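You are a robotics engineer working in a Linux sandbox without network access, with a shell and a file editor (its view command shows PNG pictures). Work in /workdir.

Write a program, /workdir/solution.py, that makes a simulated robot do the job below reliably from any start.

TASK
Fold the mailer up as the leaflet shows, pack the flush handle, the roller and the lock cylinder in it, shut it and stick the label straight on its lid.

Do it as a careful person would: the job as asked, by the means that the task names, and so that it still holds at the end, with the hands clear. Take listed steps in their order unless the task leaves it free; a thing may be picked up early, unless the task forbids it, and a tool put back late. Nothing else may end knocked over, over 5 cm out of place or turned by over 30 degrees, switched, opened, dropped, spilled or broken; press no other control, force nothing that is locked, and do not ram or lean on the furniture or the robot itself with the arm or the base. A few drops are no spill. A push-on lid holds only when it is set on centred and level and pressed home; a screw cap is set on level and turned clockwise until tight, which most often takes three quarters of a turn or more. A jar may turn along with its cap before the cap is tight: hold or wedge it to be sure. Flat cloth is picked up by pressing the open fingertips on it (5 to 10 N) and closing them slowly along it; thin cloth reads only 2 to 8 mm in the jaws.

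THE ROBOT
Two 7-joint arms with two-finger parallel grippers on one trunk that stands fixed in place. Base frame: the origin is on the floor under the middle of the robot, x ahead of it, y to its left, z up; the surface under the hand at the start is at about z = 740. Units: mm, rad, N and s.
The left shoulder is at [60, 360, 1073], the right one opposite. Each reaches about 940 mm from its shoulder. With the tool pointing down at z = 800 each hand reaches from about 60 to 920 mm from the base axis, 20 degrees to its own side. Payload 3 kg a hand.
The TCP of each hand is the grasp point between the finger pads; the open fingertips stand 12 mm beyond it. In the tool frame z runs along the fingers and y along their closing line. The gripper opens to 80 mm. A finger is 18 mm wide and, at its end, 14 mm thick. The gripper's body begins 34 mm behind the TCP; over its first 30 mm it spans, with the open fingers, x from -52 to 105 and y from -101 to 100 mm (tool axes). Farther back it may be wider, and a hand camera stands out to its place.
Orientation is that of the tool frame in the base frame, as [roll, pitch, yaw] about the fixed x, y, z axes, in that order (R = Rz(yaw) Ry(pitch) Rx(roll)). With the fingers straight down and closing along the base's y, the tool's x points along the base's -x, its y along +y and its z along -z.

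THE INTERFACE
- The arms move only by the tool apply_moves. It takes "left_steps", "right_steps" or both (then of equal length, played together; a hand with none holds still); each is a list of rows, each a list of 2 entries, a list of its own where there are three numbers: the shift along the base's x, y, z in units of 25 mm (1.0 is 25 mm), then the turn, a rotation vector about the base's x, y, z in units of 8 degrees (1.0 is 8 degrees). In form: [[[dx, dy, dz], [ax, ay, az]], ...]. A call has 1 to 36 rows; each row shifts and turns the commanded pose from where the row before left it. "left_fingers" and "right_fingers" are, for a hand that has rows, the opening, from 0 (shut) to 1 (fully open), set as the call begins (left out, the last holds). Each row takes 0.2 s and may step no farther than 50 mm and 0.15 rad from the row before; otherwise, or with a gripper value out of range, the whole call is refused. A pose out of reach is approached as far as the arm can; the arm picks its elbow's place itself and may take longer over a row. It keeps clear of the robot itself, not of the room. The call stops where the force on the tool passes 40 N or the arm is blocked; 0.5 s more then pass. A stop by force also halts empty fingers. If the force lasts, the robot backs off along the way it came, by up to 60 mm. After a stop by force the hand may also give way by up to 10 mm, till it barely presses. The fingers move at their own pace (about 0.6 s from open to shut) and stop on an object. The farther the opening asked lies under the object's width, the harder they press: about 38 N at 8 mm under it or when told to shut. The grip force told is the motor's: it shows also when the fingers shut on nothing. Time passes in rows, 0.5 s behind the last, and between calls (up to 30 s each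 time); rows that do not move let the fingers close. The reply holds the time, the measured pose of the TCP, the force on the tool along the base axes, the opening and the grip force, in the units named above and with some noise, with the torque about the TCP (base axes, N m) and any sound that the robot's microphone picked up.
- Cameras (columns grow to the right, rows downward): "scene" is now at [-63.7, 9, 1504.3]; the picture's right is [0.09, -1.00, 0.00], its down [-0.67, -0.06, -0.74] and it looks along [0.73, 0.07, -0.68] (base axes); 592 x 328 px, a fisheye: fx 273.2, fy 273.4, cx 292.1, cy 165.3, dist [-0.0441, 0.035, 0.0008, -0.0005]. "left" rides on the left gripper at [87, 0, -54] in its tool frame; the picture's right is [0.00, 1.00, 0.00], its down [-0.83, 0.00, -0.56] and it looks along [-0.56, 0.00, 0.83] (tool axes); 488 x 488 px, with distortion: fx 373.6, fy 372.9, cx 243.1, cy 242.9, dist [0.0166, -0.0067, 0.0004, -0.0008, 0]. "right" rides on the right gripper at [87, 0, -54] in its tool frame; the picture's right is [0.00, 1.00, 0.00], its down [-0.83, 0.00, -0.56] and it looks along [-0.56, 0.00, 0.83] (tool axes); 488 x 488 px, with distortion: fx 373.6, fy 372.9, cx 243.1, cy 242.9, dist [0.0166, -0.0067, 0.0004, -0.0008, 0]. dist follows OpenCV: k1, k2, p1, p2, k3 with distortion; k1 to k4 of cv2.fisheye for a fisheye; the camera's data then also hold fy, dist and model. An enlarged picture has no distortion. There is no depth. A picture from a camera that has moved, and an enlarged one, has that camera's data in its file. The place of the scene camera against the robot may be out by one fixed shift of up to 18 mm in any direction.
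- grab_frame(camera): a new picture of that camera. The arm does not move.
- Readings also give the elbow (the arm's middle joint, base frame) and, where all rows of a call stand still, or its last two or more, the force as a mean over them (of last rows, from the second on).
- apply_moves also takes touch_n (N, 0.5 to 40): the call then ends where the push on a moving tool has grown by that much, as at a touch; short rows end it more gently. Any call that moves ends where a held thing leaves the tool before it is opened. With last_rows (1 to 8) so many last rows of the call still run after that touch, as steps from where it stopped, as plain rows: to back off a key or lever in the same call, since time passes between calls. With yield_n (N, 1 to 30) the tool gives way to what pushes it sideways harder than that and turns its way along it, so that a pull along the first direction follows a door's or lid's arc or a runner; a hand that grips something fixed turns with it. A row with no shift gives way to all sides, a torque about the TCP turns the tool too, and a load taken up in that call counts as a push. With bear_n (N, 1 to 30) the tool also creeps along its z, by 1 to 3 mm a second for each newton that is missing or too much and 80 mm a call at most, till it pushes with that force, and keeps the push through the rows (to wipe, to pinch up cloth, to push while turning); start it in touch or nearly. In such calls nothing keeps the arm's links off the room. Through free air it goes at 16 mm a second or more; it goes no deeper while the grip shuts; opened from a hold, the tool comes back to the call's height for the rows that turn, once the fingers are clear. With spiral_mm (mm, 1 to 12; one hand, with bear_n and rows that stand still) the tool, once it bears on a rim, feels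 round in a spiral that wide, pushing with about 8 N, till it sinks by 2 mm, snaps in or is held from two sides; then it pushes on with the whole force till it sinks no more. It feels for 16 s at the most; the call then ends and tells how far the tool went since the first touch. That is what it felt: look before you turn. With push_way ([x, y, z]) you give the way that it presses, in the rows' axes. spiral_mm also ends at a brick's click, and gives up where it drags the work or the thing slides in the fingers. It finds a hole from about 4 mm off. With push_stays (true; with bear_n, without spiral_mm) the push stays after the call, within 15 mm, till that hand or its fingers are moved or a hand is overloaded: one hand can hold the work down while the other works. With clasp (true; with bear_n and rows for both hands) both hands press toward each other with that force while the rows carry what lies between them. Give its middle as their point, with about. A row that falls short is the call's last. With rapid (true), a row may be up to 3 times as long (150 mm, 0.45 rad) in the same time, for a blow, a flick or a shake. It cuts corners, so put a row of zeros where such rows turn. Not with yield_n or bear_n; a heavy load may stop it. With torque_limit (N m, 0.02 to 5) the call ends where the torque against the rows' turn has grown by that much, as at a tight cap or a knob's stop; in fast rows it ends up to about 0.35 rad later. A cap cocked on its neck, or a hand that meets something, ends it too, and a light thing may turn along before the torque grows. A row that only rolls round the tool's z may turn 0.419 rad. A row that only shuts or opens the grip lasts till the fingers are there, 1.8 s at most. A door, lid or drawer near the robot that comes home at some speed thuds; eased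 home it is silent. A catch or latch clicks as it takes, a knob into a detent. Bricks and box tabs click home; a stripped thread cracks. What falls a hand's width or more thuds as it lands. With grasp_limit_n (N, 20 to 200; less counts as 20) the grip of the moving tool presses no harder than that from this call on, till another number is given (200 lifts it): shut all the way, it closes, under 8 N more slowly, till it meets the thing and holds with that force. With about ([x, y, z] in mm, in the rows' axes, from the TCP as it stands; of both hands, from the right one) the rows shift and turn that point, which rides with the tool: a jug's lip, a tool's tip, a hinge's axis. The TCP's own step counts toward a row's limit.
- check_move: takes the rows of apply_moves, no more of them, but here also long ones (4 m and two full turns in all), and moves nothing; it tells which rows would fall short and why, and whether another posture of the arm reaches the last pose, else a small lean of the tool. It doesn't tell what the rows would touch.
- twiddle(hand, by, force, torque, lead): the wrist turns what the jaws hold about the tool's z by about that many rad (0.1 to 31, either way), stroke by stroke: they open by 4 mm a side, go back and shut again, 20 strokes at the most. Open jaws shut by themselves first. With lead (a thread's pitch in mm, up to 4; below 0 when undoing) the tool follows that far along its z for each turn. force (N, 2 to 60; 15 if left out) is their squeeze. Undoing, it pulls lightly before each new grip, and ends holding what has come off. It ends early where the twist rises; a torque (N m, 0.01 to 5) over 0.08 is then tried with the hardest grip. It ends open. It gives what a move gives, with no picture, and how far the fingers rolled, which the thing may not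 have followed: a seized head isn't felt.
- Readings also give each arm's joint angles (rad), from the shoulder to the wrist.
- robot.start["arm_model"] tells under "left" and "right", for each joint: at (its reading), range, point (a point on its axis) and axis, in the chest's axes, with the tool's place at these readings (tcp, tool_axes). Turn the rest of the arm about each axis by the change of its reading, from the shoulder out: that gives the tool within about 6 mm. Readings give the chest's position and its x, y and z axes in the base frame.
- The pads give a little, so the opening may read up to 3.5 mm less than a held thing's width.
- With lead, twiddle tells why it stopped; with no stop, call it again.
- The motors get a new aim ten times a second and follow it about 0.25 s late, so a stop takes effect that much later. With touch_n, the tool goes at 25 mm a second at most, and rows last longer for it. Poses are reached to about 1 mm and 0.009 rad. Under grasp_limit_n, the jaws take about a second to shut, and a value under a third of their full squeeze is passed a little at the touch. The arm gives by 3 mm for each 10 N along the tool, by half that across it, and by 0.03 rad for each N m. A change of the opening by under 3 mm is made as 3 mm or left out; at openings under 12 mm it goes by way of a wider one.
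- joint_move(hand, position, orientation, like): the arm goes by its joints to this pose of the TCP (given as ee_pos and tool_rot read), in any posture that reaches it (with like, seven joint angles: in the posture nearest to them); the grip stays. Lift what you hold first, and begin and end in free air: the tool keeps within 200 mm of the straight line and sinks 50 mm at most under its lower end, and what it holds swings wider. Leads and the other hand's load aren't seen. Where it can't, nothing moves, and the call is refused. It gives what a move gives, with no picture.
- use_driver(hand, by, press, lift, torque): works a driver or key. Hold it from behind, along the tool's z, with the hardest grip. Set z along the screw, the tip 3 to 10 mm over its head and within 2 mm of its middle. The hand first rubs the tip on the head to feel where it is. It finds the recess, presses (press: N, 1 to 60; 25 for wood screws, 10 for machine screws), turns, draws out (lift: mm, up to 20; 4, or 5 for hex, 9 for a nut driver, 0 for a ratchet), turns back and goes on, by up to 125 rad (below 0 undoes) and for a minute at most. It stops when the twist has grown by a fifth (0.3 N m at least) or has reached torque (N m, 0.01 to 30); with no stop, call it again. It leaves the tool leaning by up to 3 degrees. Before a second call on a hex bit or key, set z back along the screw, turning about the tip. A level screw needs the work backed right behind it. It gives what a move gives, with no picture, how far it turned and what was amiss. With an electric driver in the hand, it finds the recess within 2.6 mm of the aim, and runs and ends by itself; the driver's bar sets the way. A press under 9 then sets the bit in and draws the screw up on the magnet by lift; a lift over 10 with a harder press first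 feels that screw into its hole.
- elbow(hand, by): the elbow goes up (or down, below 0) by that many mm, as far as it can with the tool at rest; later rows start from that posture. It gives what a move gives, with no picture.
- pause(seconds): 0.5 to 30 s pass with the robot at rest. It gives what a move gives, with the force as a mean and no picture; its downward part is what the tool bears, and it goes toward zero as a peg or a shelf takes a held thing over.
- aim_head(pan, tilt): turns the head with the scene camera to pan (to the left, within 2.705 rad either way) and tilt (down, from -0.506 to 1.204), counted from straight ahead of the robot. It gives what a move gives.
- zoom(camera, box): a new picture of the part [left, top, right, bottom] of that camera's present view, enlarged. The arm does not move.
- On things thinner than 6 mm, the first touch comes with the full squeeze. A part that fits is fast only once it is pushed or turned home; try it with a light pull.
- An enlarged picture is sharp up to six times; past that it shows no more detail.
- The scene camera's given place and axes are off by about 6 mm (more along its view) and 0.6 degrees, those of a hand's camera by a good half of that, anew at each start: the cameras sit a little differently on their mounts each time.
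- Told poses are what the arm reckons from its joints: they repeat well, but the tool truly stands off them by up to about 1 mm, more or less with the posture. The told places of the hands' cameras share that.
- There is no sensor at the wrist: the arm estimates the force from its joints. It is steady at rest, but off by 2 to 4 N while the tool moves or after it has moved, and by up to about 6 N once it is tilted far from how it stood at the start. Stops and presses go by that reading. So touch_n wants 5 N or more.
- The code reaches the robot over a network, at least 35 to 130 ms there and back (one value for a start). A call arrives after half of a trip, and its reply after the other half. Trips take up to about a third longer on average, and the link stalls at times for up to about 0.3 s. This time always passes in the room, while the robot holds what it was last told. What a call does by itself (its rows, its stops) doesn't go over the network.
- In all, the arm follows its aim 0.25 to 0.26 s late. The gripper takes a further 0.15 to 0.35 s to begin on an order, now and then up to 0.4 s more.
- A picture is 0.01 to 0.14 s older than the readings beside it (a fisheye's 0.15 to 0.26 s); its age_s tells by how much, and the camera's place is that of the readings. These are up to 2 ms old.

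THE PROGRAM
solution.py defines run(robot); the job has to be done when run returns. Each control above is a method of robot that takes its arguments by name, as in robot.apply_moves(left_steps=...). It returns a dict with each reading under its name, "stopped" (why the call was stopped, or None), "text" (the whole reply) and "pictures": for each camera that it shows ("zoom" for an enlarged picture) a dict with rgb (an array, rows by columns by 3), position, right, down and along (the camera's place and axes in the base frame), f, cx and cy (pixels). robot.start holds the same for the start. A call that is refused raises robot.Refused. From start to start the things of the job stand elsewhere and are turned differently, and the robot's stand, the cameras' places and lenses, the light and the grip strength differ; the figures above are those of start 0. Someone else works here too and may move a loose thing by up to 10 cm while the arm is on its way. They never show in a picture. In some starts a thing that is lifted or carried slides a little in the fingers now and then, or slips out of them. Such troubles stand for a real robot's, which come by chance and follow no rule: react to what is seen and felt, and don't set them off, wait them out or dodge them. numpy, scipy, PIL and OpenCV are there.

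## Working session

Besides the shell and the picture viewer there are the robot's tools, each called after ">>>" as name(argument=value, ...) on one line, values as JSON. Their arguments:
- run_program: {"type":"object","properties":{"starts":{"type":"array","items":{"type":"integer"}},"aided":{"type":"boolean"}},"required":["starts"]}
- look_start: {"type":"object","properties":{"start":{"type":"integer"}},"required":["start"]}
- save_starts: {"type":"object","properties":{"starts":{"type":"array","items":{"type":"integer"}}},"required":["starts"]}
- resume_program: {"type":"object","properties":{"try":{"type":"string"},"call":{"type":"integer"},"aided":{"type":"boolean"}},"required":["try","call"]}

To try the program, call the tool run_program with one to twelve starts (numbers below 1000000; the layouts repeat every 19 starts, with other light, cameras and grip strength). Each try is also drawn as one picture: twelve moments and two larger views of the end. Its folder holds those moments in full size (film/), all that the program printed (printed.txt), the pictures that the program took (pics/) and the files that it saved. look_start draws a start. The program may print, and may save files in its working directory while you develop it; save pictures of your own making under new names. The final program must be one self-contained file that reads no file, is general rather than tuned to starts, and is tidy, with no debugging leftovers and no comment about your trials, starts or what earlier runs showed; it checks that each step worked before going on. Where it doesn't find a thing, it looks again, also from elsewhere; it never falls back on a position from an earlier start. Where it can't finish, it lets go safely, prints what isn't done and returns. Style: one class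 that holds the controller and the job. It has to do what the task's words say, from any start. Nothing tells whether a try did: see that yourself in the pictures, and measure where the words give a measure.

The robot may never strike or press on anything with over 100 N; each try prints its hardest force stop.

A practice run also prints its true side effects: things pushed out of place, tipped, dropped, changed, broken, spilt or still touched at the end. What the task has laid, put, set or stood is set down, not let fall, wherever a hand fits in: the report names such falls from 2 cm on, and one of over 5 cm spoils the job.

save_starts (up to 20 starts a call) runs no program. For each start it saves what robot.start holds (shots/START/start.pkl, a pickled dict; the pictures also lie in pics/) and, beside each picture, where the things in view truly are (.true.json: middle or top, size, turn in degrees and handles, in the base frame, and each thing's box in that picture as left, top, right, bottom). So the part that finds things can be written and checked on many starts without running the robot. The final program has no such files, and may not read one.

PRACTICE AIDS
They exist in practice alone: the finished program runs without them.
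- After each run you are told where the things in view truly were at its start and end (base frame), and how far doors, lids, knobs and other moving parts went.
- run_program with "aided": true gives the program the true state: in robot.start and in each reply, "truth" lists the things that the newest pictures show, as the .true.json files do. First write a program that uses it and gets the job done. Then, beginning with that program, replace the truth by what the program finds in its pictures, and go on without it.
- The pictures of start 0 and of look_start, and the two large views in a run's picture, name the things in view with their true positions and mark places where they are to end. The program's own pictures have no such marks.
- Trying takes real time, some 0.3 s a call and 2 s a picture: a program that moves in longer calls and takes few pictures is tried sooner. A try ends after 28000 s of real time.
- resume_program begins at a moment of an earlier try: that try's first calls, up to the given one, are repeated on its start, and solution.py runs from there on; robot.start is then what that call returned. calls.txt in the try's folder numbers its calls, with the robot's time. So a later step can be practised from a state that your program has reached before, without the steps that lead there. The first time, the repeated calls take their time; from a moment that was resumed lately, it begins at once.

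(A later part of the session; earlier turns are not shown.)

```bash
cd /workdir && ls && wc -l src/*.py && cat src/a_geom.py src/b_ctl.py
```

```text
build.py
dev.py
exp.py
ik.py
lib0.py
lib1.py
mock.py
model.py
mont.py
o1.txt
o2.txt
off.py
opt1.py
pics
runs
shots
solution.py
src
start0
t.py
t1.py
v
  230 src/a_geom.py
  167 src/b_ctl.py
  202 src/c_see.py
  152 src/d_things.py
  302 src/e_open.py
  258 src/f_fold.py
  134 src/z_dev.py
 1445 total
"""Fold a roll-end mailer with two arms, pack it, shut it and label it.

Lengths are in mm and angles in degrees. A pose is a pair (position, rotation) of a
hand's TCP. Unless said otherwise it is given in the mailer's frame: the origin lies on
the table under the middle of the mailer's base, x runs to its right, y toward its lid.
"""
import itertools

import cv2
import numpy as np
from scipy.optimize import minimize
from scipy.spatial.transform import Rotation

TABLE = 740.0
CARD = 3.0
HANDS = ('left', 'right')
SIDE = {'left': -1, 'right': 1}
OTHER = {'left': 'right', 'right': 'left'}


def vec(*values):
    return np.array(values, float)


def sin(angle):
    return np.sin(np.radians(angle))


def cos(angle):
    return np.cos(np.radians(angle))


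def wrap(angle, period=360):
    return (angle + period / 2) % period - period / 2


def turn(axis, angle):
    return Rotation.from_euler(axis, angle, degrees=True)


def axes(z, x):
    """The rotation whose z axis is z and whose x axis lies nearest to x."""
    z = np.array(z, float) / np.linalg.norm(z)
    x = np.array(x, float) - z * np.dot(x, z)
    x /= np.linalg.norm(x)
    return Rotation.from_matrix(np.stack([x, np.cross(z, x), z], 1))


def at(point, rot, spot=(0, 0, 12)):
    """The pose that brings a spot of the tool (its fingertips, if not given) to a point."""
    return np.array(point, float) - rot.apply(np.array(spot, float)), rot


def about(pose, centre, rot):
    centre = np.array(centre, float)
    return centre + rot.apply(pose[0] - centre), rot * pose[1]


def shifted(pose, dx=0.0, dy=0.0, dz=0.0):
    return pose[0] + vec(dx, dy, dz), pose[1]


def back(pose, distance):
    """The pose drawn back along the fingers."""
    return pose[0] - pose[1].apply([0, 0, distance]), pose[1]


def corners(low, high):
    return np.array(list(itertools.product(*zip(low, high))), float)


def lattice(low, high, spacing=25):
    """Points that cover a rectangle on the table."""
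    xs, ys = (np.linspace(a, b, int((b - a) / spacing) + 2) for a, b in zip(low, high))
    return np.array([(x, y, 0) for x in xs for y in ys])


def mirrored(half):
    return half + [(-x, y) for x, y in reversed(half)]


def blank_panels():
    """name: (parent, a point of its crease, the axis that folds it up, its flat outline)"""
    panels = {
        'base': (None, None, None, mirrored([(108.3, -56.5), (108.3, 56.5)])),
        'front': ('base', (0, -56.5), (-1, 0), mirrored([(104.8, -115.5), (104.8, -56.5)])),
        'back': ('base', (0, 56.5), (1, 0), mirrored([(104.8, 56.5), (104.8, 115.5)])),
        'lid': ('back', (0, 115.5), (1, 0), mirrored([(97, 115.5), (97, 225)])),
        'tuck': ('lid', (0, 225), (1, 0),
                 mirrored([(91.5, 225), (91, 256), (88, 267), (80, 274.5), (69, 277)])),
    }
    ear = [(104.8, 58.5), (156, 60), (156, 97), (131, 111), (104.8, 113.5)]
    sides = {
        'back ear': ('back', 104.8, ear),
        'front ear': ('front', 104.8, [(x, -y) for x, y in ear]),
        'outer': ('base', 108.3, [(108.3, -57.5), (167.3, -57.5), (167.3, 57.5), (108.3, 57.5)]),
        'top': ('outer', 167.3, [(167.3, -54), (174.2, -54), (174.2, 54), (167.3, 54)]),
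        'inner': ('top', 174.2, [(174.2, -53.5), (230.5, -51.5), (230.5, 51.5), (174.2, 53.5)]),
        'wing': ('lid', 97, [(97, 117), (107, 120.5), (120.5, 130), (136, 147.5), (146, 165),
                             (146, 201.5), (97, 216)]),
    }
    for hand, s in SIDE.items():
        for name, (parent, crease, outline) in sides.items():
            parent = parent if parent in panels else f'{hand} {parent}'
            panels[f'{hand} {name}'] = (parent, (s * crease, 0), (0, -s),
                                        [(s * x, y) for x, y in outline])
    return panels


def rim_of(outline, spacing=5.0):
    """Points along an outline, and the direction of the outline at each."""
    outline = np.array(outline, float)
    points, ways = [], []
    for start, end in zip(outline, np.roll(outline, -1, 0)):
        length = np.linalg.norm(end - start)
        count = max(1, int(length / spacing))
        points += [start + (end - start) * (i + 0.5) / count for i in range(count)]
        ways += [(end - start) / length] * count
    return np.array(points), np.array(ways)


PANELS = blank_panels()
CREASES = [name for name in PANELS if name != 'base']
RIMS = {name: rim_of(panel[3]) for name, panel in PANELS.items()}
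BLANK = np.array([(x, y, 0) for panel in PANELS.values() for x, y in panel[3]])


def panel_frames(state):
    """Rotation matrix and shift that take each flat panel to its place in the base frame."""
    c, s = cos(state['yaw']), sin(state['yaw'])
    frames = {'base': (np.array([[c, -s, 0], [s, c, 0], [0, 0, 1]]),
                       vec(state['x'], state['y'], TABLE + CARD / 2))}
    for name in CREASES:
        parent, (px, py), (ax, ay), _ = PANELS[name]
        cross = np.array([[0, 0, ay], [0, 0, -ax], [-ay, ax, 0]], float)
        rot = np.eye(3) + sin(state[name]) * cross + (1 - cos(state[name])) * cross @ cross
        crease = vec(px, py, 0)
        parent_rot, parent_shift = frames[parent]
        frames[name] = parent_rot @ rot, parent_shift + parent_rot @ (crease - rot @ crease)
    return frames


def panel_points(frames, name, points, face=0):
    """Points of a flat panel in the base frame; face is 1 inside, -1 outside, 0 between."""
    rot, shift = frames[name]
    return np.array(points, float) @ rot[:, :2].T + shift + rot[:, 2] * face * CARD / 2


def hand_boxes(opening):
    """Boxes (low corner, high corner) in the tool frame that hold a hand, fingers first."""
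    boxes = []
    for s in (-1, 1):
        for thick, z0, z1 in ((14, -7, 12), (24, -34, -7)):
            y0, y1 = sorted((s * opening / 2, s * (opening / 2 + thick)))
            boxes.append(((-10, y0, z0), (10, y1, z1)))
    return boxes + [((-22, -101, -66), (22, 101, -34)), ((-32, -101, -100), (32, 101, -48)),
                    ((-52, -18, -86), (-28, 18, -42)), ((28, -15, -85), (112, 15, -42)),
                    ((-50, -50, -230), (50, 50, -100))]


def project(camera, points):
    """Pixel and depth of points of the base frame."""
    local = (np.asarray(points, float) - camera['position']) @ camera['axes']
    depth = local[..., 2]
    a, b = (local[..., i] / np.maximum(depth, 1e-3) for i in (0, 1))
    square = a * a + b * b
    if camera.get('model') == 'fisheye':
        radius = np.sqrt(square) + 1e-12
        angle = np.arctan(radius)
        gain = angle * np.polyval([*camera['dist'][::-1], 1], angle ** 2) / radius
        a, b = a * gain, b * gain
    elif camera.get('dist') is not None:
        k1, k2, p1, p2, k3 = camera['dist']
        gain = np.polyval([k3, k2, k1, 1], np.minimum(square, 1.5))
        a, b = (a * gain + 2 * p1 * a * b + p2 * (square + 2 * a * a),
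                b * gain + 2 * p2 * a * b + p1 * (square + 2 * b * b))
    return np.stack([camera['f'] * a + camera['cx'],
                     camera.get('fy', camera['f']) * b + camera['cy']], -1), depth


def sample(image, pixels, outside=0.0):
    """An image's values at an array (rows, columns, 2) of pixels."""
    pixels = np.clip(pixels, -1e4, 1e4).astype(np.float32)
    return cv2.remap(image, pixels[..., 0], pixels[..., 1], cv2.INTER_LINEAR,
                     borderValue=(outside,) * 4)


def fill(mask, pixels, convex=False):
    """Paint a polygon, or the hull of some pixels, into a mask."""
    pixels = np.round(np.clip(pixels, -1e4, 1e4) * 16).astype(np.int32)
    cv2.fillPoly(mask, [cv2.convexHull(pixels) if convex else pixels], 1, shift=4)


def chroma(rgb, blur=0.8):
    """Redness and yellowness, which shadows hardly change, and the log of the brightness."""
    log = np.log(cv2.GaussianBlur(rgb.astype(np.float32), (0, 0), blur) + 4)
    return np.stack([log[..., 0] - log[..., 1], log[..., 1] - log[..., 2], log[..., 1]], -1)


BALL = np.array([v / np.linalg.norm(v) for v in corners((-1, -1, -1), (1, 1, 1))]
                + [*np.eye(3), *-np.eye(3)])
CARD_TINT = vec(0.12, 0.125)
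CELL = 4.0
MAP = np.stack(np.meshgrid(np.arange(120, 960, CELL), np.arange(-760, 560, CELL), indexing='ij'), -1)
ACROSS = axes([0, 0, -1], [0, -1, 0])
ALONG = {hand: axes([0, 0, -1], [s, 0, 0]) for hand, s in SIDE.items()}
NEUTRAL = axes([0, 0, -1], [-1, 0, 0])
ELBOW_UP = vec(0, -0.2, 0, 2.5, 0, 0.8, 0)
ELBOW_OUT = vec(-1.3, 1.1, 1.5, 2.4, -1.0, 1.3, 0.8)
ITEMS = {'flush handle': (110, 32, 17), 'roller': (82, 23, 17), 'lock cylinder': (60, 32, 14)}
# width in the jaws, whether it is taken by its length, how far from its middle
GRIPS = {'flush handle': (32, False, 20), 'roller': (23, False, 0), 'lock cylinder': (60, True, 0)}
CAMERA_PLACE, CAMERA_VIEW = vec(87, 0, -54), vec(-0.56, 0, 0.83)
HAND_POINTS = np.concatenate([lattice((-32, -101), (32, 101)), lattice((-52, -18), (112, 18))])
BLANK_POINTS = np.array([(x, y, 0) for points, _ in RIMS.values() for x, y in points[::4]] + list(BLANK))
WORK_LANES = lattice((-305, -60), (305, 125))
SQUEEZE_LANES = np.concatenate([lattice((-365, -34), (365, 34)), lattice((-282, -112), (282, 54))])
PIVOT = vec(0, 40, 0)
FRONT_CREASE, BACK_CREASE, LID_CREASE = vec(0, -56.5, 1.5), vec(0, 56.5, 1.5), vec(0, 56.5, 60.5)
LABEL = (76, 90)
LABEL_HEIGHT = 75.0


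def item_extent(name):
    """Half the length and width that an item may take up, the roller's wheels included."""
    return vec(49, 20) if name == 'roller' else vec(*ITEMS[name][:2]) / 2


class Trouble(Exception):
    """A step did not go as it should."""


class MailerJob:
    """The controller and the job."""

    def __init__(self, robot):
        self.robot = robot
        self.reading = robot.start
        self.aim = {hand: self.measured(hand) for hand in HANDS}
        self.state = {'x': 480.0, 'y': -50.0, 'yaw': -90.0, **dict.fromkeys(CREASES, 0.0),
                      **{(camera, i): 0.0 for camera in ('scene', *HANDS) for i in range(6)}}
        self.error = {}
        self.table_tint = {}
        self.table_light = {}
        self.items = {}
        self.sounds = ''
        self.overview = None
        self.work_in(0, 0, -90)

    # ---- moving

    def work_in(self, x, y, yaw):
        """Give poses in the frame of a thing that stands at this place on the table."""
        self.origin, self.heading = vec(x, y, TABLE), turn('z', yaw)

    def work_on_mailer(self):
        self.work_in(self.state['x'], self.state['y'], self.state['yaw'])

    def to_base(self, pose):
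        return self.origin + self.heading.apply(pose[0]), self.heading * pose[1]

    def to_work(self, pose):
        return self.heading.inv().apply(pose[0] - self.origin), self.heading.inv() * pose[1]

    def measured(self, hand):
        return (np.array(self.reading[hand + '_ee_pos'], float),
                Rotation.from_euler('xyz', self.reading[hand + '_tool_rot']))

    def now(self, hand):
        return self.to_work(self.aim[hand])

    def opening(self, hand):
        return self.reading[hand + '_opening']

    def force(self, hand):
        return self.heading.inv().apply(self.reading[hand + '_force'])

    def rows(self, hand, poses):
        """The rows that lead a hand from its aim through poses of the base frame."""
        return [[((after[0] - before[0]) / 25).tolist(),
                 ((after[1] * before[1].inv()).as_rotvec(degrees=True) / 8).tolist()]
                for before, after in zip([self.aim[hand], *poses], poses)]

    def spread(self, paths, step, spin):
        """Both hands' paths in the base frame, equally long and cut into short steps."""
        paths = {hand: [self.to_base(pose) for pose in (path if isinstance(path, list) else [path])]
                 for hand, path in paths.items()}
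        length = max(map(len, paths.values()), default=1)
        last, poses = dict(self.aim), {hand: [] for hand in HANDS}
        for i in range(length):
            goal = {hand: paths[hand][min(i, len(paths[hand]) - 1)] if hand in paths else last[hand]
                    for hand in HANDS}
            shift = {hand: goal[hand][0] - last[hand][0] for hand in HANDS}
            twist = {hand: (goal[hand][1] * last[hand][1].inv()).as_rotvec() for hand in HANDS}
            count = int(np.ceil(max(1, *(np.linalg.norm(v) / step for v in shift.values()),
                                    *(np.linalg.norm(v) / spin for v in twist.values()))))
            for hand in HANDS:
                poses[hand] += [(last[hand][0] + shift[hand] * share,
                                 Rotation.from_rotvec(twist[hand] * share) * last[hand][1])
                                for share in np.arange(1, count + 1) / count]
            last = goal
        return poses

    def move(self, paths=None, jaws=None, step=40, spin=0.13, wait=0, strict=True):
        """Lead hands along paths (hand: a pose or a list of poses) with these jaw openings.

        wait adds still rows at the end. A move that is stopped or falls short raises
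        Trouble, or returns False if it is not strict.
        """
        poses = self.spread(paths or {}, step, spin)
        fingers = {hand + '_fingers': width / 80 for hand, width in (jaws or {}).items()}
        for hand in HANDS:
            poses[hand] += poses[hand][-1:] * wait
        for first in range(0, len(poses['left']), 36):
            part = {hand: poses[hand][first:first + 36] for hand in HANDS}
            self.take(self.robot.apply_moves(
                **{hand + '_steps': self.rows(hand, part[hand]) for hand in HANDS}, **fingers))
            self.aim, fingers = {hand: part[hand][-1] for hand in HANDS}, {}
            lag = max(np.linalg.norm(self.measured(hand)[0] - self.aim[hand][0]) for hand in HANDS)
            if self.reading['stopped'] or lag > 14 or 'out of reach' in self.reading['text']:
                self.aim = {hand: self.measured(hand) for hand in HANDS}
                if strict:
                    raise Trouble(self.reading['stopped'] or 'a hand fell short of its way')
                return False
        return True

    def take(self, reading):
        self.reading = reading
        self.sounds += ' '.join(line for line in reading['text'].splitlines() if 'heard' in line)

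    def settle(self, *hands):
        """In free air, take a hand's aim from where it is, so that no error adds up."""
        for hand in hands:
            self.aim[hand] = self.measured(hand)

    def can_reach(self, paths):
        poses = self.spread(paths, 1e4, 1.5)
        reply = self.robot.check_move(**{hand + '_steps': self.rows(hand, poses[hand]) for hand in HANDS})
        return not any(reply.get(hand + ' hand would fall short') for hand in HANDS)

    def route(self, hand, goal, height):
        """Up, across with all of the hand over a height, and down; the wrist never winds up."""
        ends = [self.aim[hand], self.to_base(goal)]
        rolls, leans = [], []
        for _, rot in ends:
            x, y, z, w = (rot * NEUTRAL.inv()).as_quat()
            rolls.append(wrap(2 * np.degrees(np.arctan2(z, w))))
            leans.append((rot * NEUTRAL.inv() * turn('z', -rolls[-1])).as_rotvec())
        hull = np.concatenate([corners(*box) for box in hand_boxes(80)])
        poses = []
        for share in np.linspace(0, 1, 5):
            position, roll, lean = (a + (b - a) * share for a, b in ([p for p, _ in ends], rolls, leans))
            rot = Rotation.from_rotvec(lean) * turn('z', roll) * NEUTRAL
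            lack = TABLE + height - (position + rot.apply(hull))[:, 2].min()
            poses.append(self.to_work(shifted((position, rot), dz=max(lack, 0))))
        return poses + [goal]

    def travel(self, goals, jaws=None, height=None):
        """Take hands to poses in free air, over the mailer and whatever else stands about."""
        if height is None:
            frames = panel_frames(self.state)
            tallest = max(panel_points(frames, name, panel[3])[:, 2].max() for name, panel in PANELS.items())
            height = max(tallest - TABLE, LABEL_HEIGHT) + 25
        self.move({hand: self.route(hand, goal, height) for hand, goal in goals.items()}, jaws)
        self.settle(*goals)

    def park(self, *hands):
        """Take hands to the mailer's sides, where they hide nothing."""
        self.work_on_mailer()
        self.travel({hand: self.to_work((vec(480, self.state['y'] - SIDE[hand] * 400, TABLE + 230), NEUTRAL))
                     for hand in hands})
        for hand in hands:
            if np.abs(self.reading[hand + '_joint angles'] - ELBOW_UP)[[0, 2, 4]].max() > 0.7:
                self.straighten(hand)

    def straighten(self, hand, posture=ELBOW_UP):
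        """In free air, give an arm a posture from which it does not tangle."""
        position, rot = self.aim[hand]
        try:
            self.take(self.robot.joint_move(hand=hand, position=position.tolist(), like=posture.tolist(),
                                            orientation=rot.as_euler('xyz').tolist()))
        except self.robot.Refused:
            pass
        self.settle(hand)

    def pinch(self, hand, pose, opening=36, distance=70):
        """Come at a panel along the fingers and shut them on it."""
        self.travel({hand: back(pose, distance)}, {hand: opening})
        self.move({hand: pose}, step=20)
        self.move(jaws={hand: 0}, wait=2)
        if not 0.8 < self.opening(hand) < 9:
            self.let_go(hand, opening, distance)
            raise Trouble('the fingers missed the card')

    def let_go(self, hand, opening=30, distance=70):
        self.move(jaws={hand: opening}, wait=2)
        self.move({hand: back(self.now(hand), distance)}, step=20)
```

```bash
cd /workdir && cat src/e_open.py src/f_fold.py src/z_dev.py build.py
```

```text
    # ---- taking stock

    def mailer_place(self):
        return vec(self.state['x'], self.state['y'], self.state['yaw'])

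    def mailer_picture(self, margin=35):
        frames = panel_frames(self.state)
        points = np.concatenate([panel_points(frames, name, panel[3]) for name, panel in PANELS.items()])
        return self.picture('scene', points[:, None] + corners((-margin, -margin, 0), (margin, margin, 0)))

    def camera_pose(self, target, rot, distance):
        """The pose, turned by rot, in which a hand's camera looks at a point from a distance."""
        return at(target, rot, CAMERA_PLACE + distance * CAMERA_VIEW)

    def survey(self):
        """Find the flat blank, and measure on it how the three cameras sit on their mounts."""
        self.take(self.robot.aim_head(pan=-0.1, tilt=0.95))
        self.park(*HANDS)
        self.overview = self.picture('scene')
        self.learn_tint(self.overview)
        if self.search_mailer(self.overview, range(0, 360, 5)) < 0.5:
            raise Trouble('the blank is not in sight')
        place = {'x': 10, 'y': 10, 'yaw': 4}
        views = []
        for hand in HANDS:
            for roll in (-55, 55):
                self.work_in(*self.placed([0, 50, 0], self.mailer_place())[:2], -90)
                rot = turn('z', roll * SIDE[hand]) * turn('x', -20) * ACROSS
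                self.travel({hand: self.camera_pose((0, 0, 0), rot, 420)})
                view = self.picture(hand)
                if hand not in self.table_tint:
                    self.learn_tint(view)
                    self.search_mailer(view, self.state['yaw'] + vec(-4, 0, 4))
                views.append(view)
            self.park(hand)
        mounts = {(hand, i): 3.5 if i < 3 else 0.35 for hand in HANDS for i in range(6)}
        self.fit(views, {**place, **mounts}, (14, 8, 4, 2))
        true = dict(self.state)
        views.append(self.mailer_picture(70))
        self.search_mailer(views[-1], [true['yaw']])
        shift = vec(true['x'] - self.state['x'], true['y'] - self.state['y'], 0) @ views[-1]['axes']
        self.state = {**true, **{('scene', i): shift[i] for i in range(3)}}
        mount = {('scene', i): 20 if i < 3 else 0.8 for i in range(6)}
        self.fit(views[-1:], mount, (14, 8, 4))
        share, _ = self.fit(views, {**place, **mounts, **mount}, (3, 2, 2))
        self.views = views
        if share < 0.6:
            raise Trouble('the cameras do not agree on the blank')

    def look(self, expected=None):
        """Measure where the mailer is and how it is folded, given what the last step aimed at."""
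        expected = expected or {}
        self.state.update(expected)
        doubt = {'x': 5, 'y': 5, 'yaw': 2, **{name: 8 if name in expected else 2 for name in CREASES}}
        self.fit([self.mailer_picture()], doubt)
        self.work_on_mailer()

    def table_picture(self):
        return self.picture('scene', corners((220, -620, TABLE), (840, 440, TABLE)))

    def find_things(self):
        """Find the label and the items, and map the free part of the table."""
        view = self.table_picture()
        self.label = self.find_label(view, LABEL_HEIGHT, np.ones(MAP.shape[:2]))
        if self.label is None:
            raise Trouble('the label is not in sight')
        self.overview = self.picture('scene')
        self.map_table(self.overview)
        for name in ITEMS:
            place = self.find_item(view, name, self.open_ground())
            if place is None:
                raise Trouble(f'the {name} is not in sight')
            self.items[name] = place
        self.map_table(self.overview)

    def open_ground(self):
        """The spots where an item may lie: on the table or in small gaps of its free part."""
        ground = np.uint8(self.room > -22) & (MAP[..., 0] > self.edge)
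        feeder = np.zeros(ground.shape, np.uint8)
        self.paint(feeder, self.placed(corners((-70, -55, 0), (70, 110, 0)), self.label))
        return ground & (1 - feeder)

    # ---- making room

    def hand_room(self, pose):
        """How far a hand that works low down keeps from the things that must stay."""
        position, rot = pose
        return self.least(self.head_room, position + rot.apply(HAND_POINTS))

    def best_place(self, places, needs, cost):
        """Of places for the mailer, a cheap one that leaves room for it and the hands."""
        def worth(place):
            room = min(self.least(self.room, self.placed(BLANK_POINTS, place)),
                       self.least(self.head_room, self.placed(needs, place)))
            return 20 * min(room, 10) - cost(place)
        return max(places, key=worth)

    def plan_places(self):
        """Choose where the first fold is made, where the rest, and the blank's way there."""
        start = self.mailer_place()
        front = self.edge + 122
        places = [vec(x, y, -90) for x in np.arange(front, max(front, 480) + 1, 10) for y in range(-200, 141, 10)]
        work = self.best_place(places, WORK_LANES, lambda p: abs(p[0] - 480) + 0.5 * abs(p[1] + 40))
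        places = [vec(work[0] + dx, y, yaw) for dx in (-40, 0, 40) for y in range(-160, 171, 10)
                  for yaw in range(-120, -59, 10)]
        if abs(wrap(start[2] + 90)) < 30 and start[0] > work[0] - 45:
            places.append(start)
        stage = self.best_place(places, SQUEEZE_LANES, lambda p: 0.5 * (
            np.linalg.norm(p[:2] - work[:2]) + 3 * abs(p[2] + 90) + 120 * (p is not start)))
        if stage is start:
            return [start], work
        first, last = (vec(*self.placed(PIVOT, place)[:2], place[2]) for place in (start, stage))
        last[2] = first[2] + wrap(last[2] - first[2])
        vias = [first[:2] + (dx, dy) for dx in range(-120, 121, 20) for dy in range(-120, 161, 20)]
        ways = [[first, last]] + [[first, vec(*via, first[2]), vec(*via, last[2]), last]
                                  for via in vias if via[0] > self.edge + 130]

        def worth(way):
            room = np.array([self.least(self.room, self.placed(BLANK_POINTS, p)) for p in self.along(way)])
            length = np.linalg.norm(np.diff(way, axis=0)[:, :2], axis=1).sum()
            return 20 * min(room.min(), room[0], 14) + 20 * np.minimum(room, 14).mean() - 0.3 * length

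        return self.along(max(ways, key=worth)), work

    def along(self, way):
        """The places of the blank as its pivot goes through some places, in short steps."""
        steps = [way[0]]
        for start, end in zip(way, way[1:]):
            count = int(np.ceil(max(np.linalg.norm((end - start)[:2]) / 20, abs(end[2] - start[2]) / 5)))
            steps += list(np.linspace(start, end, count + 1)[1:])
        return [vec(*self.placed(-PIVOT, step)[:2], step[2]) for step in steps]

    def grasps(self, name, place):
        """The two ways to take an item that lies at a place, as poses of the base frame."""
        _, lengthwise, offset = GRIPS[name]
        poses = []
        for half in (0, 180):
            camera = turn('z', place[2] + half + 90 * lengthwise).apply([1, 0, 0])
            poses.append(at(vec(*place[:2], TABLE + 5) + offset * camera, axes([0, 0, -1], camera)))
        return sorted(poses, key=lambda pose: pose[1].apply([1, 0, 0]) @ vec(1, -0.4, 0))

    def finger_room(self, name, pose):
        """How far the open fingers keep from the other items when they take one."""
        half = min(GRIPS[name][0] + 16, 80) / 2
        fingers = pose[0] + pose[1].apply([(x, s * y, 0) for x in (-10, 0, 10)
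                                          for y in (half, half + 8, half + 16) for s in (-1, 1)])
        gaps = [100.0]
        for other, place in self.items.items():
            if other != name:
                local = turn('z', -place[2]).apply(fingers - (*place[:2], 0))[:, :2]
                gaps.append((np.abs(local) - item_extent(other)).max(1).min())
        return min(gaps)

    def clear_way(self, way, work):
        """Move aside the items that lie where the blank or the hands will pass."""
        taken = np.zeros(MAP.shape[:2], np.uint8)
        for place in way + list(np.linspace(way[-1], vec(*work[:2], way[-1][2] + wrap(work[2] - way[-1][2])), 6)):
            self.paint(taken, self.placed(BLANK, place))
        self.paint(taken, self.placed(corners((-295, -25, 0), (295, 25, 0)), way[-1]))
        self.paint(taken, self.placed(corners((-300, -45, 0), (300, 30, 0)), work))
        self.paint(taken, self.placed(corners((-215, 0, 0), (215, 110, 0)), work))
        apart = CELL * cv2.distanceTransform(1 - taken, cv2.DIST_L2, 5)

        def distance(field, name, place):
            x, y = item_extent(name)
            return self.least(field, self.placed([(u, v, 0) for u in (-x, 0, x) for v in (-y, y)], place))

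        def ease(name, place):
            return max(min(self.finger_room(name, pose), self.hand_room(pose))
                       for pose in self.grasps(name, place))

        def worth(name, place):
            if min(distance(apart, name, place), distance(self.room, name, place) + 6) < 14:
                return -np.inf
            x, y = item_extent(name)
            others = [np.linalg.norm(self.placed([(u, 0, 0) for u in (-x, 0, x)], place)[:, None]
                                     - self.placed([(u * item_extent(n)[0], 0, 0) for u in (-1, 0, 1)], p), axis=-1).min()
                      for n, p in self.items.items() if n != name]
            stretch = np.linalg.norm(place[:2] - (60, 360))
            return (8 * min(ease(name, place), 12) + 8 * min(*others, 75) + 3 * min(distance(apart, name, place), 30)
                    - 3 * max(380 - stretch, stretch - 660, 0) - 0.2 * np.linalg.norm(place[:2] - self.items[name][:2]))

        for _ in range(2 * len(ITEMS)):
            blocking = [name for name, place in self.items.items() if distance(apart, name, place) < 10]
            if not blocking:
                return
            name = max(blocking, key=lambda n: min(ease(n, self.items[n]), 10) + 0.01 * self.items[n][0])
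            spots = [vec(x, y, yaw) for x in np.arange(self.edge + 40, 800, 20)
                     for y in np.arange(work[1], 460, 15) for yaw in (0, 90)]
            self.set_aside(name, max(spots, key=lambda spot: worth(name, spot)))
        raise Trouble('items are still in the way of the blank')

    def locate(self, name):
        """Find an item anew with the left hand's camera, else with the head's."""
        near = np.linalg.norm(MAP - self.items[name][:2], axis=-1) < 130
        place = self.find_item(self.picture('left'), name, near & self.open_ground())
        if place is None:
            self.park('left')
            place = self.find_item(self.table_picture(), name, self.open_ground())
        if place is None:
            raise Trouble(f'the {name} is not in sight')
        change = place - self.items[name]
        self.items[name] = place
        return max(np.linalg.norm(change[:2]), abs(wrap(change[2], 180)))

    def pick(self, name):
        """Take an item off the table with the left hand; returns the pose that it was taken in."""
        width = GRIPS[name][0]
        opening = min(width + 16, 80)

        def grasp():
            poses = sorted(self.grasps(name, self.items[name]),
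                           key=lambda pose: min(self.finger_room(name, pose), self.hand_room(pose)) < 2)
            return [self.to_work(pose) for pose in poses]

        for _ in range(6):
            poses = [pose for pose in grasp()
                     if self.can_reach({'left': self.route('left', shifted(pose, dz=100), 100) + [pose]})]
            if not poses:
                raise Trouble(f'the {name} is out of reach')
            self.travel({'left': shifted(poses[0], dz=100)}, {'left': opening})
            if self.locate(name) > 15:
                continue
            self.move({'left': shifted(self.nearest(grasp()), dz=40)})
            if self.locate(name) > 5:
                continue
            pose = self.nearest(grasp())
            self.move({'left': shifted(pose, dz=18)}, step=20)
            if self.move({'left': pose}, step=8, strict=False):
                self.move(jaws={'left': 0}, wait=3)
                if abs(self.opening('left') - width) < 3 or abs(self.opening('left') - 2 * item_extent(name)[1]) < 9:
                    return pose
            self.let_go('left', opening, 60)
        raise Trouble(f'the {name} could not be taken')

    def nearest(self, poses):
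        return min(poses, key=lambda pose: (pose[1] * self.now('left')[1].inv()).magnitude())

    def set_aside(self, name, spot):
        pose = self.pick(name)
        goal = max(self.grasps(name, spot), key=lambda p: min(self.finger_room(name, p), self.hand_room(p), 8))
        goal = self.to_work(goal)
        self.move({'left': shifted(pose, dz=30)}, step=15)
        if self.move({'left': self.route('left', shifted(goal, dz=30), 30)}, step=25, spin=0.1, strict=False):
            self.move({'left': shifted(goal, dz=1)}, step=8, strict=False)
            self.items[name] = spot
        self.let_go('left', min(GRIPS[name][0] + 16, 80), 95)
        self.locate(name)

    def cage_pose(self, place, corner, roll, gap, dz=1.2):
        """Shut fingertips in a corner between an ear and a side flap, in the base frame."""
        half = (14, 9) if roll % 180 == 0 else (9, 14)
        point = (corner[0] * (156 + half[0] + gap), corner[1] * (57.5 + half[1] + gap), dz)
        return at(self.placed(point, place), turn('z', place[2] + roll) * ACROSS)

    def cages(self, way):
        """Ways to hold the blank by two opposite corners, those that take it farthest first."""
        options = []
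        for corner in itertools.product((-1, 1), repeat=2):
            grips, run, strain = {}, len(way), 0
            for hand, own in zip(HANDS, (corner, (-corner[0], -corner[1]))):
                trials = []
                for roll in (0, 90, 180, 270):
                    winds = [abs(wrap(place[2] + 90 + roll)) for place in way]
                    good = [wind < 130 and self.hand_room(self.cage_pose(place, own, roll, 0)) > 4
                            for wind, place in zip(winds, way)] + [False]
                    trials.append((-good.index(False), max(winds[:good.index(False) + 1]), roll))
                length, wind, roll = min(trials)
                grips[hand], run, strain = (own, roll), min(run, -length), strain + wind
            line = np.degrees(np.arctan2(70 * corner[1], 168 * corner[0]))
            skews = [abs(wrap(place[2] + line - 90)) for place in way]
            run = min(run, ([skew < 73 for skew in skews] + [False]).index(False))
            if run > 1:
                options.append((-run, strain + 3 * max(skews[:run]), corner, grips))
        return [(-run, grips) for run, _, _, grips in sorted(options)]

    def slide_blank(self, way):
        """Slide the flat blank along its way, caught between the fingertips of both hands."""
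        while len(way) > 1:
            self.look()
< truncated lines 282-421 >
... (end -1: front, 1: back) while its wall and it stand at these angles."""
        s = SIDE[hand]
        up, inward = vec(0, end * cos(wall), sin(wall)), vec(0, -end * sin(wall), cos(wall))
        along = cos(ear) * vec(s, 0, 0) + sin(ear) * inward
        return (vec(s * 104.8, end * 56.5, 1.5 + dz) + height * up + out * along,
                axes(-cos(slant) * up - sin(slant) * along, cos(slant) * along - sin(slant) * up))

    def crank_front_wall(self):
        """Turn the right front ear outward, and use it as a crank to overbend the front wall."""
        start = self.state['front']

        def pose(wall, ear):
            return self.on_ear('right', -1, wall, ear, 44, 34, 23, -1.0 * (wall > start + 5))

        way = [(82, -10), (87, -25), (90, -45), (92, -65), (96, -80), (105, -96)]
        bend = [(wall, -96) for wall in np.linspace(105, 145, 8)]
        self.pinch('right', pose(start, 0))
        self.move({'right': [pose(*angles) for angles in way + bend[1:]]}, wait=80)
        self.move({'right': [pose(*angles) for angles in bend[-2::-1] + way[-2:0:-1] + [(85, 0), (85, 20), (85, 0)]]},
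                  wait=2)
        self.let_go('right')
        self.park('right')
        self.look({'front': 85, 'right front ear': 0})

    def fold_front_ear(self, hand):
        s, wall = SIDE[hand], self.state['front']
        up, inward = vec(0, -cos(wall), sin(wall)), vec(0, sin(wall), cos(wall))

        def pose(angle):
            along = cos(angle) * vec(s, 0, 0) + sin(angle) * inward
            return at(FRONT_CREASE + (s * 104.8, 0, 0) + 39 * along + 27 * up, axes(-up, -along))

        self.pinch(hand, pose(0), 36, 75)
        self.move({hand: [pose(angle) for angle in np.linspace(0, 138, 20)[1:]]}, wait=60)
        self.move({hand: [pose(angle) for angle in np.linspace(138, 80, 9)[1:]]})
        self.let_go(hand, 24)
        self.state[f'{hand} front ear'] = 80

    def fold_front(self):
        self.hold_handle('left')
        self.crank_front_wall()
        self.fold_front_ear('right')
        self.let_go('left', 44, 60)
        self.park(*HANDS)
        self.look({'right front ear': 80})
        self.hold_handle('right')
        self.fold_front_ear('left')
        self.park('left')
        self.look({'left front ear': 80})

    def raise_back_wall(self):
        """Lift the back wall by its left ear; the left hand then holds it upright."""
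        ear = self.state['left back ear']

        def first(wall):
            return self.on_ear('left', 1, wall, ear, 27, 38, 44, -min(1.5, wall / 13))

        self.pinch('left', first(0))
        self.move({'left': [first(wall) for wall in np.linspace(0, 58, 9)[1:]]}, wait=40)
        self.move({'left': [first(wall) for wall in np.linspace(58, 33, 5)[1:]]})
        self.let_go('left')
        self.state['back'] = 29
        self.park('left')
        self.look({'back': 29, 'left back ear': ear})
        start, ear = self.state['back'], self.state['left back ear']

        def second(share):
            return self.on_ear('left', 1, start + (90 - start) * share, ear + (68 - ear) * share,
                               35, 43, 10, -5 * min(1, 3 * share))

        self.pinch('left', second(0), 36, 60)
        self.move({'left': [second(share) for share in np.linspace(0, 1, 9)[1:]]}, wait=2)
        self.state.update({'back': 90, 'left back ear': 68})

    def lift_outer_wall(self, hand):
        """With the handle in hand, bend the outer wall up so that a finger fits under it."""
        s = SIDE[hand]

        def pose(wall, handle, pull=0.0):
            x = 108.3 + 59 * cos(wall) + 6.9 * cos(wall + 6) + 40.5 * cos(handle) - pull
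            z = 1.5 + 59 * sin(wall) + 6.9 * sin(wall + 6) + 40.5 * sin(handle)
            return vec(s * x, 0, z), turn('y', s * (90 - handle)) * ACROSS

        self.move({hand: [pose(wall, 78 + 0.48 * wall, min(2, wall / 7.5))
                          for wall in np.linspace(0, 50, 9)[1:]]}, wait=20)
        self.move({hand: [pose(wall, 102) for wall in np.linspace(50, 27, 4)[1:]]})
        self.let_go(hand, 50, 60)
        self.state[f'{hand} outer'] = 25

    def roll_side(self, hand):
        """Push the outer wall upright and squeeze the inner one down over the ears till it clicks."""
        s = SIDE[hand]

        def pose(x, z, tilt, opening):
            return at((s * x, -8, z), turn('y', s * tilt) * ACROSS, (0, -s * opening / 2, 12))

        def under(wall):
            if wall < 52:
                return pose(103.7 + 66 * cos(wall), 66 * sin(wall) - 7.6, 38, 80)
            radius = 56 - (wall - 52) / 7.6
            return pose(108.3 + radius * cos(wall) + 1.5 * sin(wall), 1.5 + radius * sin(wall) - 1.5 * cos(wall), 38, 80)

        start = pose(182, 11, 38, 80)
        self.move({hand: back(shifted(start, dz=10), 70)}, {hand: 80})
        self.move({hand: [back(shifted(start, dz=5), 20), start]}, step=15)
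        self.move({hand: [under(wall) for wall in np.linspace(27, 90, 12)]}, step=8)
        self.move({hand: pose(110.8, 52, 38, 44)}, {hand: 44}, step=6, wait=2)
        self.move({hand: [pose(110.8, 52, 15, 44), pose(110.8, 46, 0, 44)]}, step=6, spin=0.08)
        for opening, z in ((37, 38), (30, 31), (23, 27), (17, 25), (12, 24)):
            self.move({hand: pose(110.3, z, 0, opening)}, {hand: opening}, wait=2, strict=False)
        self.sounds = ''
        for push, opening in ((20, 12), *((20, 0), (26, 10), (30, 0), (30, 13)) * 3):
            self.take(self.robot.apply_moves(**{hand + '_steps': [[[0] * 3] * 2] * 10, hand + '_fingers': opening / 80},
                                             bear_n=push, push_stays=True))
            if 'click' in self.sounds:
                break
        self.settle(hand)
        self.move({hand: shifted(self.now(hand), dz=8)}, {hand: 24}, wait=2, strict=False)
        self.move({hand: shifted(self.now(hand), dz=60)}, step=20)
        if 'click' not in self.sounds:
            raise Trouble(f'the {hand} wall did not click home')
        self.state.update({f'{hand} {name}': 90 for name in ('outer', 'top', 'inner', 'front ear', 'back ear')}, front=89)

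    def hold_front(self, hand, x=68, z=50, lean=30):
        self.pinch(hand, (vec(SIDE[hand] * x, -57.5, z), turn('y', SIDE[hand] * lean) * ALONG[hand]), 30, 60)

    def fold_sides(self):
        self.raise_back_wall()
        self.lift_outer_wall('right')
        self.roll_side('right')
        self.let_go('left', 30, 60)
        self.park(*HANDS)
        self.look({'back': 88, 'left back ear': 80})
        self.hold_front('right')
        self.hold_handle('left')
        self.lift_outer_wall('left')
        self.roll_side('left')
        self.move({'left': (vec(-160, -8, 150), turn('y', -20) * ACROSS)})
        self.park('left')
        self.look({'back': 90, 'lid': 0})


import pickle, base64, zlib, time, traceback
np.set_printoptions(precision=1, suppress=True, linewidth=200)


class Counter:
    def __init__(s, robot, n): s._r = robot; s.n = n; s.truth = {}; s.start = robot.start; s.Refused = robot.Refused; s.upd(robot.start)
    def upd(s, r):
        s.fresh = {t['name']: t for t in r.get('truth') or []}; s.truth.update(s.fresh)
    def __getattr__(s, name):
        def call(**k):
            s.n += 1
            try: r = getattr(s._r, name)(**k)
            except s.Refused as e: print('  [%d] REFUSED' % s.n, name, str(e)[:160]); raise
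            if name in ('zoom', 'grab_frame'): s.upd(r)
            if name == 'check_move': s.check = ' '.join('%s: %s' % (h, str(r.get(h + ' hand would fall short'))[:110]) for h in HANDS if r.get(h + ' hand would fall short'))
            return r
        return call


def true_name(n): return 'mailer ' + {'front': 'front wall', 'back': 'back wall', 'tuck': 'tuck flap'}.get(n, n.replace('wing', 'lid wing').replace('outer', 'outer wall').replace('inner', 'inner wall').replace('top', 'wall top'))
def short(n): return n.replace('left ', 'L').replace('right ', 'R').replace('front ear', 'fe').replace('back ear', 'be')


class Dev(MailerJob):
    KEEP = ('state', 'aim', 'home', 'table_tint', 'table_light', 'items', 'overview', 'label', 'edge', 'table', 'room', 'head_room', 'origin', 'heading', 'way', 'work', 'shown', 'memo')
    shown = {}

    def st(s, tag):
        print('  [%d] %s' % (s.robot.n, tag), ' | '.join('%s p%s e%s F%s o%.1f' % (h[0], s.to_work(s.measured(h))[0].round(), s.heading.inv().apply(s.measured(h)[0] - s.aim[h][0]), s.force(h).round(), s.opening(h)) for h in HANDS))

    def take(s, r):
        super().take(r)
        if r['stopped']: s.st('STOP ' + r['stopped'][:70])
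        for l in r['text'].splitlines():
            if 'short' in l or 'reach' in l: print('  [%d] !' % s.robot.n, l[:200])
        s.last_aim = None
        if 'heard' in r['text']: print('  [%d]' % s.robot.n, [l for l in r['text'].splitlines() if 'heard' in l][0][:60])

    def move(s, paths=None, *a, **k):
        ok = super().move(paths, *a, **k)
        lag = max(np.linalg.norm(s.measured(h)[0] - s.aim[h][0]) for h in HANDS)
        if lag > 9 or VERBOSE: s.st('lag')
        return ok

    def rows(s, h, poses):
        s.goal = {**getattr(s, 'goal', {}), h: poses[-1]}; return super().rows(h, poses)

    def can_reach(s, p):
        ok = super().can_reach(p)
        if not ok: print('  [%d] unreachable' % s.robot.n, s.robot.check)
        return ok

    def q(s, tag): print('  q', tag, ' | '.join('%s el%s F%d' % (np.round(s.reading[h + '_joint angles'], 1), np.round(s.reading[h + '_elbow']).astype(int), np.linalg.norm(s.force(h))) for h in HANDS), 't%.1f' % s.reading['time'])

    def true_state(s):
        T = s.robot.fresh; out = {n: T[true_name(n)]['now'] for n in CREASES if true_name(n) in T}
        if 'mailer' in T: out.update(x=T['mailer']['centre'][0], y=T['mailer']['centre'][1], yaw=T['mailer']['yaw'], tilt=T['mailer']['tilt'])
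        return out

    def picture(s, camera, around=None):
        s.view = super().picture(camera, around); return s.view

    def ang(s, tag='', cams=('scene',)):
        t = {}
        for c in cams: s.robot.grab_frame(camera=c); t.update(s.true_state())
        loc = s.to_work((vec(t['x'], t['y'], TABLE), NEUTRAL))[0][:2] if 'x' in t else ''
        print('  [%d] %s true:' % (s.robot.n, tag), loc, t.get('yaw'), t.get('tilt'), ' '.join('%s=%d' % (short(n), round(t[n])) for n in CREASES if n in t and abs(t[n] - s.shown.get(n, 0)) > 1.5))
        s.shown = {**s.shown, **t}

    def look(s, expected=None, **k):
        before = dict(s.state); r = super().look(expected, **k); t = s.true_state()
        pickle.dump(dict(before=before, expected=expected, true=t, reading={k: v for k, v in s.reading.items() if k not in ('pictures', 'truth')}, tint=s.table_tint, light=s.table_light,
                         view={k: v for k, v in s.view.items() if k not in ('chroma', 'card', 'hidden')}), open('look_%03d.pkl' % s.robot.n, 'wb'))
        if not t:
            print('  [%d] look' % s.robot.n, s.mailer_place(), ' '.join('%s=%d' % (short(n), round(s.state[n])) for n in CREASES if abs(s.state[n] - s.shown.get(n, 0)) > 2.5)); s.shown = dict(s.state)
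            return r
        d = [wrap(s.state[k] - t[k]) for k in ('x', 'y', 'yaw')] if 'x' in t else []
        print('  [%d] look moved%s err%s' % (s.robot.n, vec(*[wrap(t.get(k, s.state[k]) - before[k]) for k in ('x', 'y', 'yaw')]), np.array(d)), 'tilt%d' % t['tilt'] if t.get('tilt') else '',
              ' '.join('%s=%d(%+d)' % (short(n), round(t[n]), round(s.state[n] - t[n])) for n in CREASES if n in t and (abs(t[n] - s.shown.get(n, 0)) > 2.5 or abs(s.state[n] - t[n]) > 5)))
        s.shown = {**s.shown, **t}
        if USE_TRUTH:
            s.state.update({n: t[n] for n in CREASES if n in t})
            if d and (np.abs(d) > (1.3, 1.3, 0.8)).any(): s.state.update({k: t[k] for k in ('x', 'y', 'yaw')})
            s.work_on_mailer()
        return r

    def locate(s, name):
        r = super().locate(name); t = s.robot.truth.get(name)
        if t and (VERBOSE or r > 4 or np.linalg.norm(s.items[name][:2] - t['centre'][:2]) > 6):
            print('  [%d] locate' % s.robot.n, name, s.items[name], 'changed %.0f' % r, 'err', s.items[name][:2] - t['centre'][:2], '%.0f' % wrap(s.items[name][2] - t['yaw'], 180))
        return r

    def save(s, name):
        d = {k: getattr(s, k) for k in s.KEEP if hasattr(s, k)}
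        if d.get('overview'): d['overview'] = {**{k: v for k, v in d['overview'].items() if k not in ('chroma', 'card', 'hidden')}, 'rgb': np.zeros(d['overview']['rgb'].shape, np.uint8)}
        d['n'] = s.robot.n
        pickle.dump(d, open('ck_%s.pkl' % name, 'wb'))


def run(robot):
    d = pickle.loads(zlib.decompress(base64.b64decode(CHECKPOINT))) if CHECKPOINT else {'n': 0}
    job = Dev(Counter(robot, d.pop('n'))); job.__dict__.update(d)
    try: script(job)
    except Trouble as e:
        print('TROUBLE', e, ' < '.join('%s:%d' % (f.name, f.lineno) for f in traceback.extract_tb(e.__traceback__)[::-1] if f.name not in ('move', 'run', 'steps')))
        job.aim = job.goal; job.st('end'); print('  q', [np.round(job.reading[h + '_joint angles'], 2).tolist() for h in HANDS]); job.ang('end', ('scene',))


def steps(job, *names):
    for name in names:
        job.save(name); print('%s @%d t=%.0f' % (name, job.robot.n, job.reading['time']))
        if name == 'plan':
            job.way, job.work = job.plan_places(); print('  edge', job.edge, 'stage', job.way[-1], 'work', job.work, len(job.way))
        elif name == 'clear_way': job.clear_way(job.way, job.work)
        elif name == 'slide_blank': job.slide_blank(job.way); job.look()
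        elif name == 'rock_forward': job.rock_forward(job.work)
        else: getattr(job, name)()
        if name == 'survey':
            pickle.dump(dict(state=job.state, tint=job.table_tint, views=[{k: v for k, v in w.items() if k not in ('chroma', 'card')} for w in job.views]), open('survey.pkl', 'wb'))
            job.look()
    job.save('end'); print('end @%d t=%.0f' % (job.robot.n, job.reading['time']))


ALL = ['survey', 'find_things', 'plan', 'clear_way', 'slide_blank', 'raise_handles', 'rock_forward', 'raise_back_ears', 'bend_front_wall', 'fold_front', 'fold_sides']
def span(a, b=None): return ALL[ALL.index(a):ALL.index(b) + 1 if b else None]


def trace(j, cams=('scene',)):
    mv = j.move
    def move(*a, **k):
        ok = mv(*a, **k); j.st('m'); j.ang('', cams); return ok
    j.move = move
import sys,glob,base64,zlib,pickle
# build.py [run ckname]
ck=''
if len(sys.argv)>2:
    f=glob.glob('/workdir/runs/%s*/**/ck_%s.pkl'%(sys.argv[1],sys.argv[2]),recursive=True)[0]
    ck=base64.b64encode(zlib.compress(open(f,'rb').read())).decode(); print(f,'call',pickle.load(open(f,'rb'))['n'])
s=''.join(open(f).read() for f in sorted(glob.glob('/workdir/src/[a-g]_*.py')))+open('/workdir/src/z_dev.py').read()+'\nUSE_TRUTH = False; VERBOSE = False\n'+open('/workdir/exp.py').read()+'\nCHECKPOINT = %r\n'%ck
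compile(s,'solution.py','exec'); open('/workdir/solution.py','w').write(s)
```

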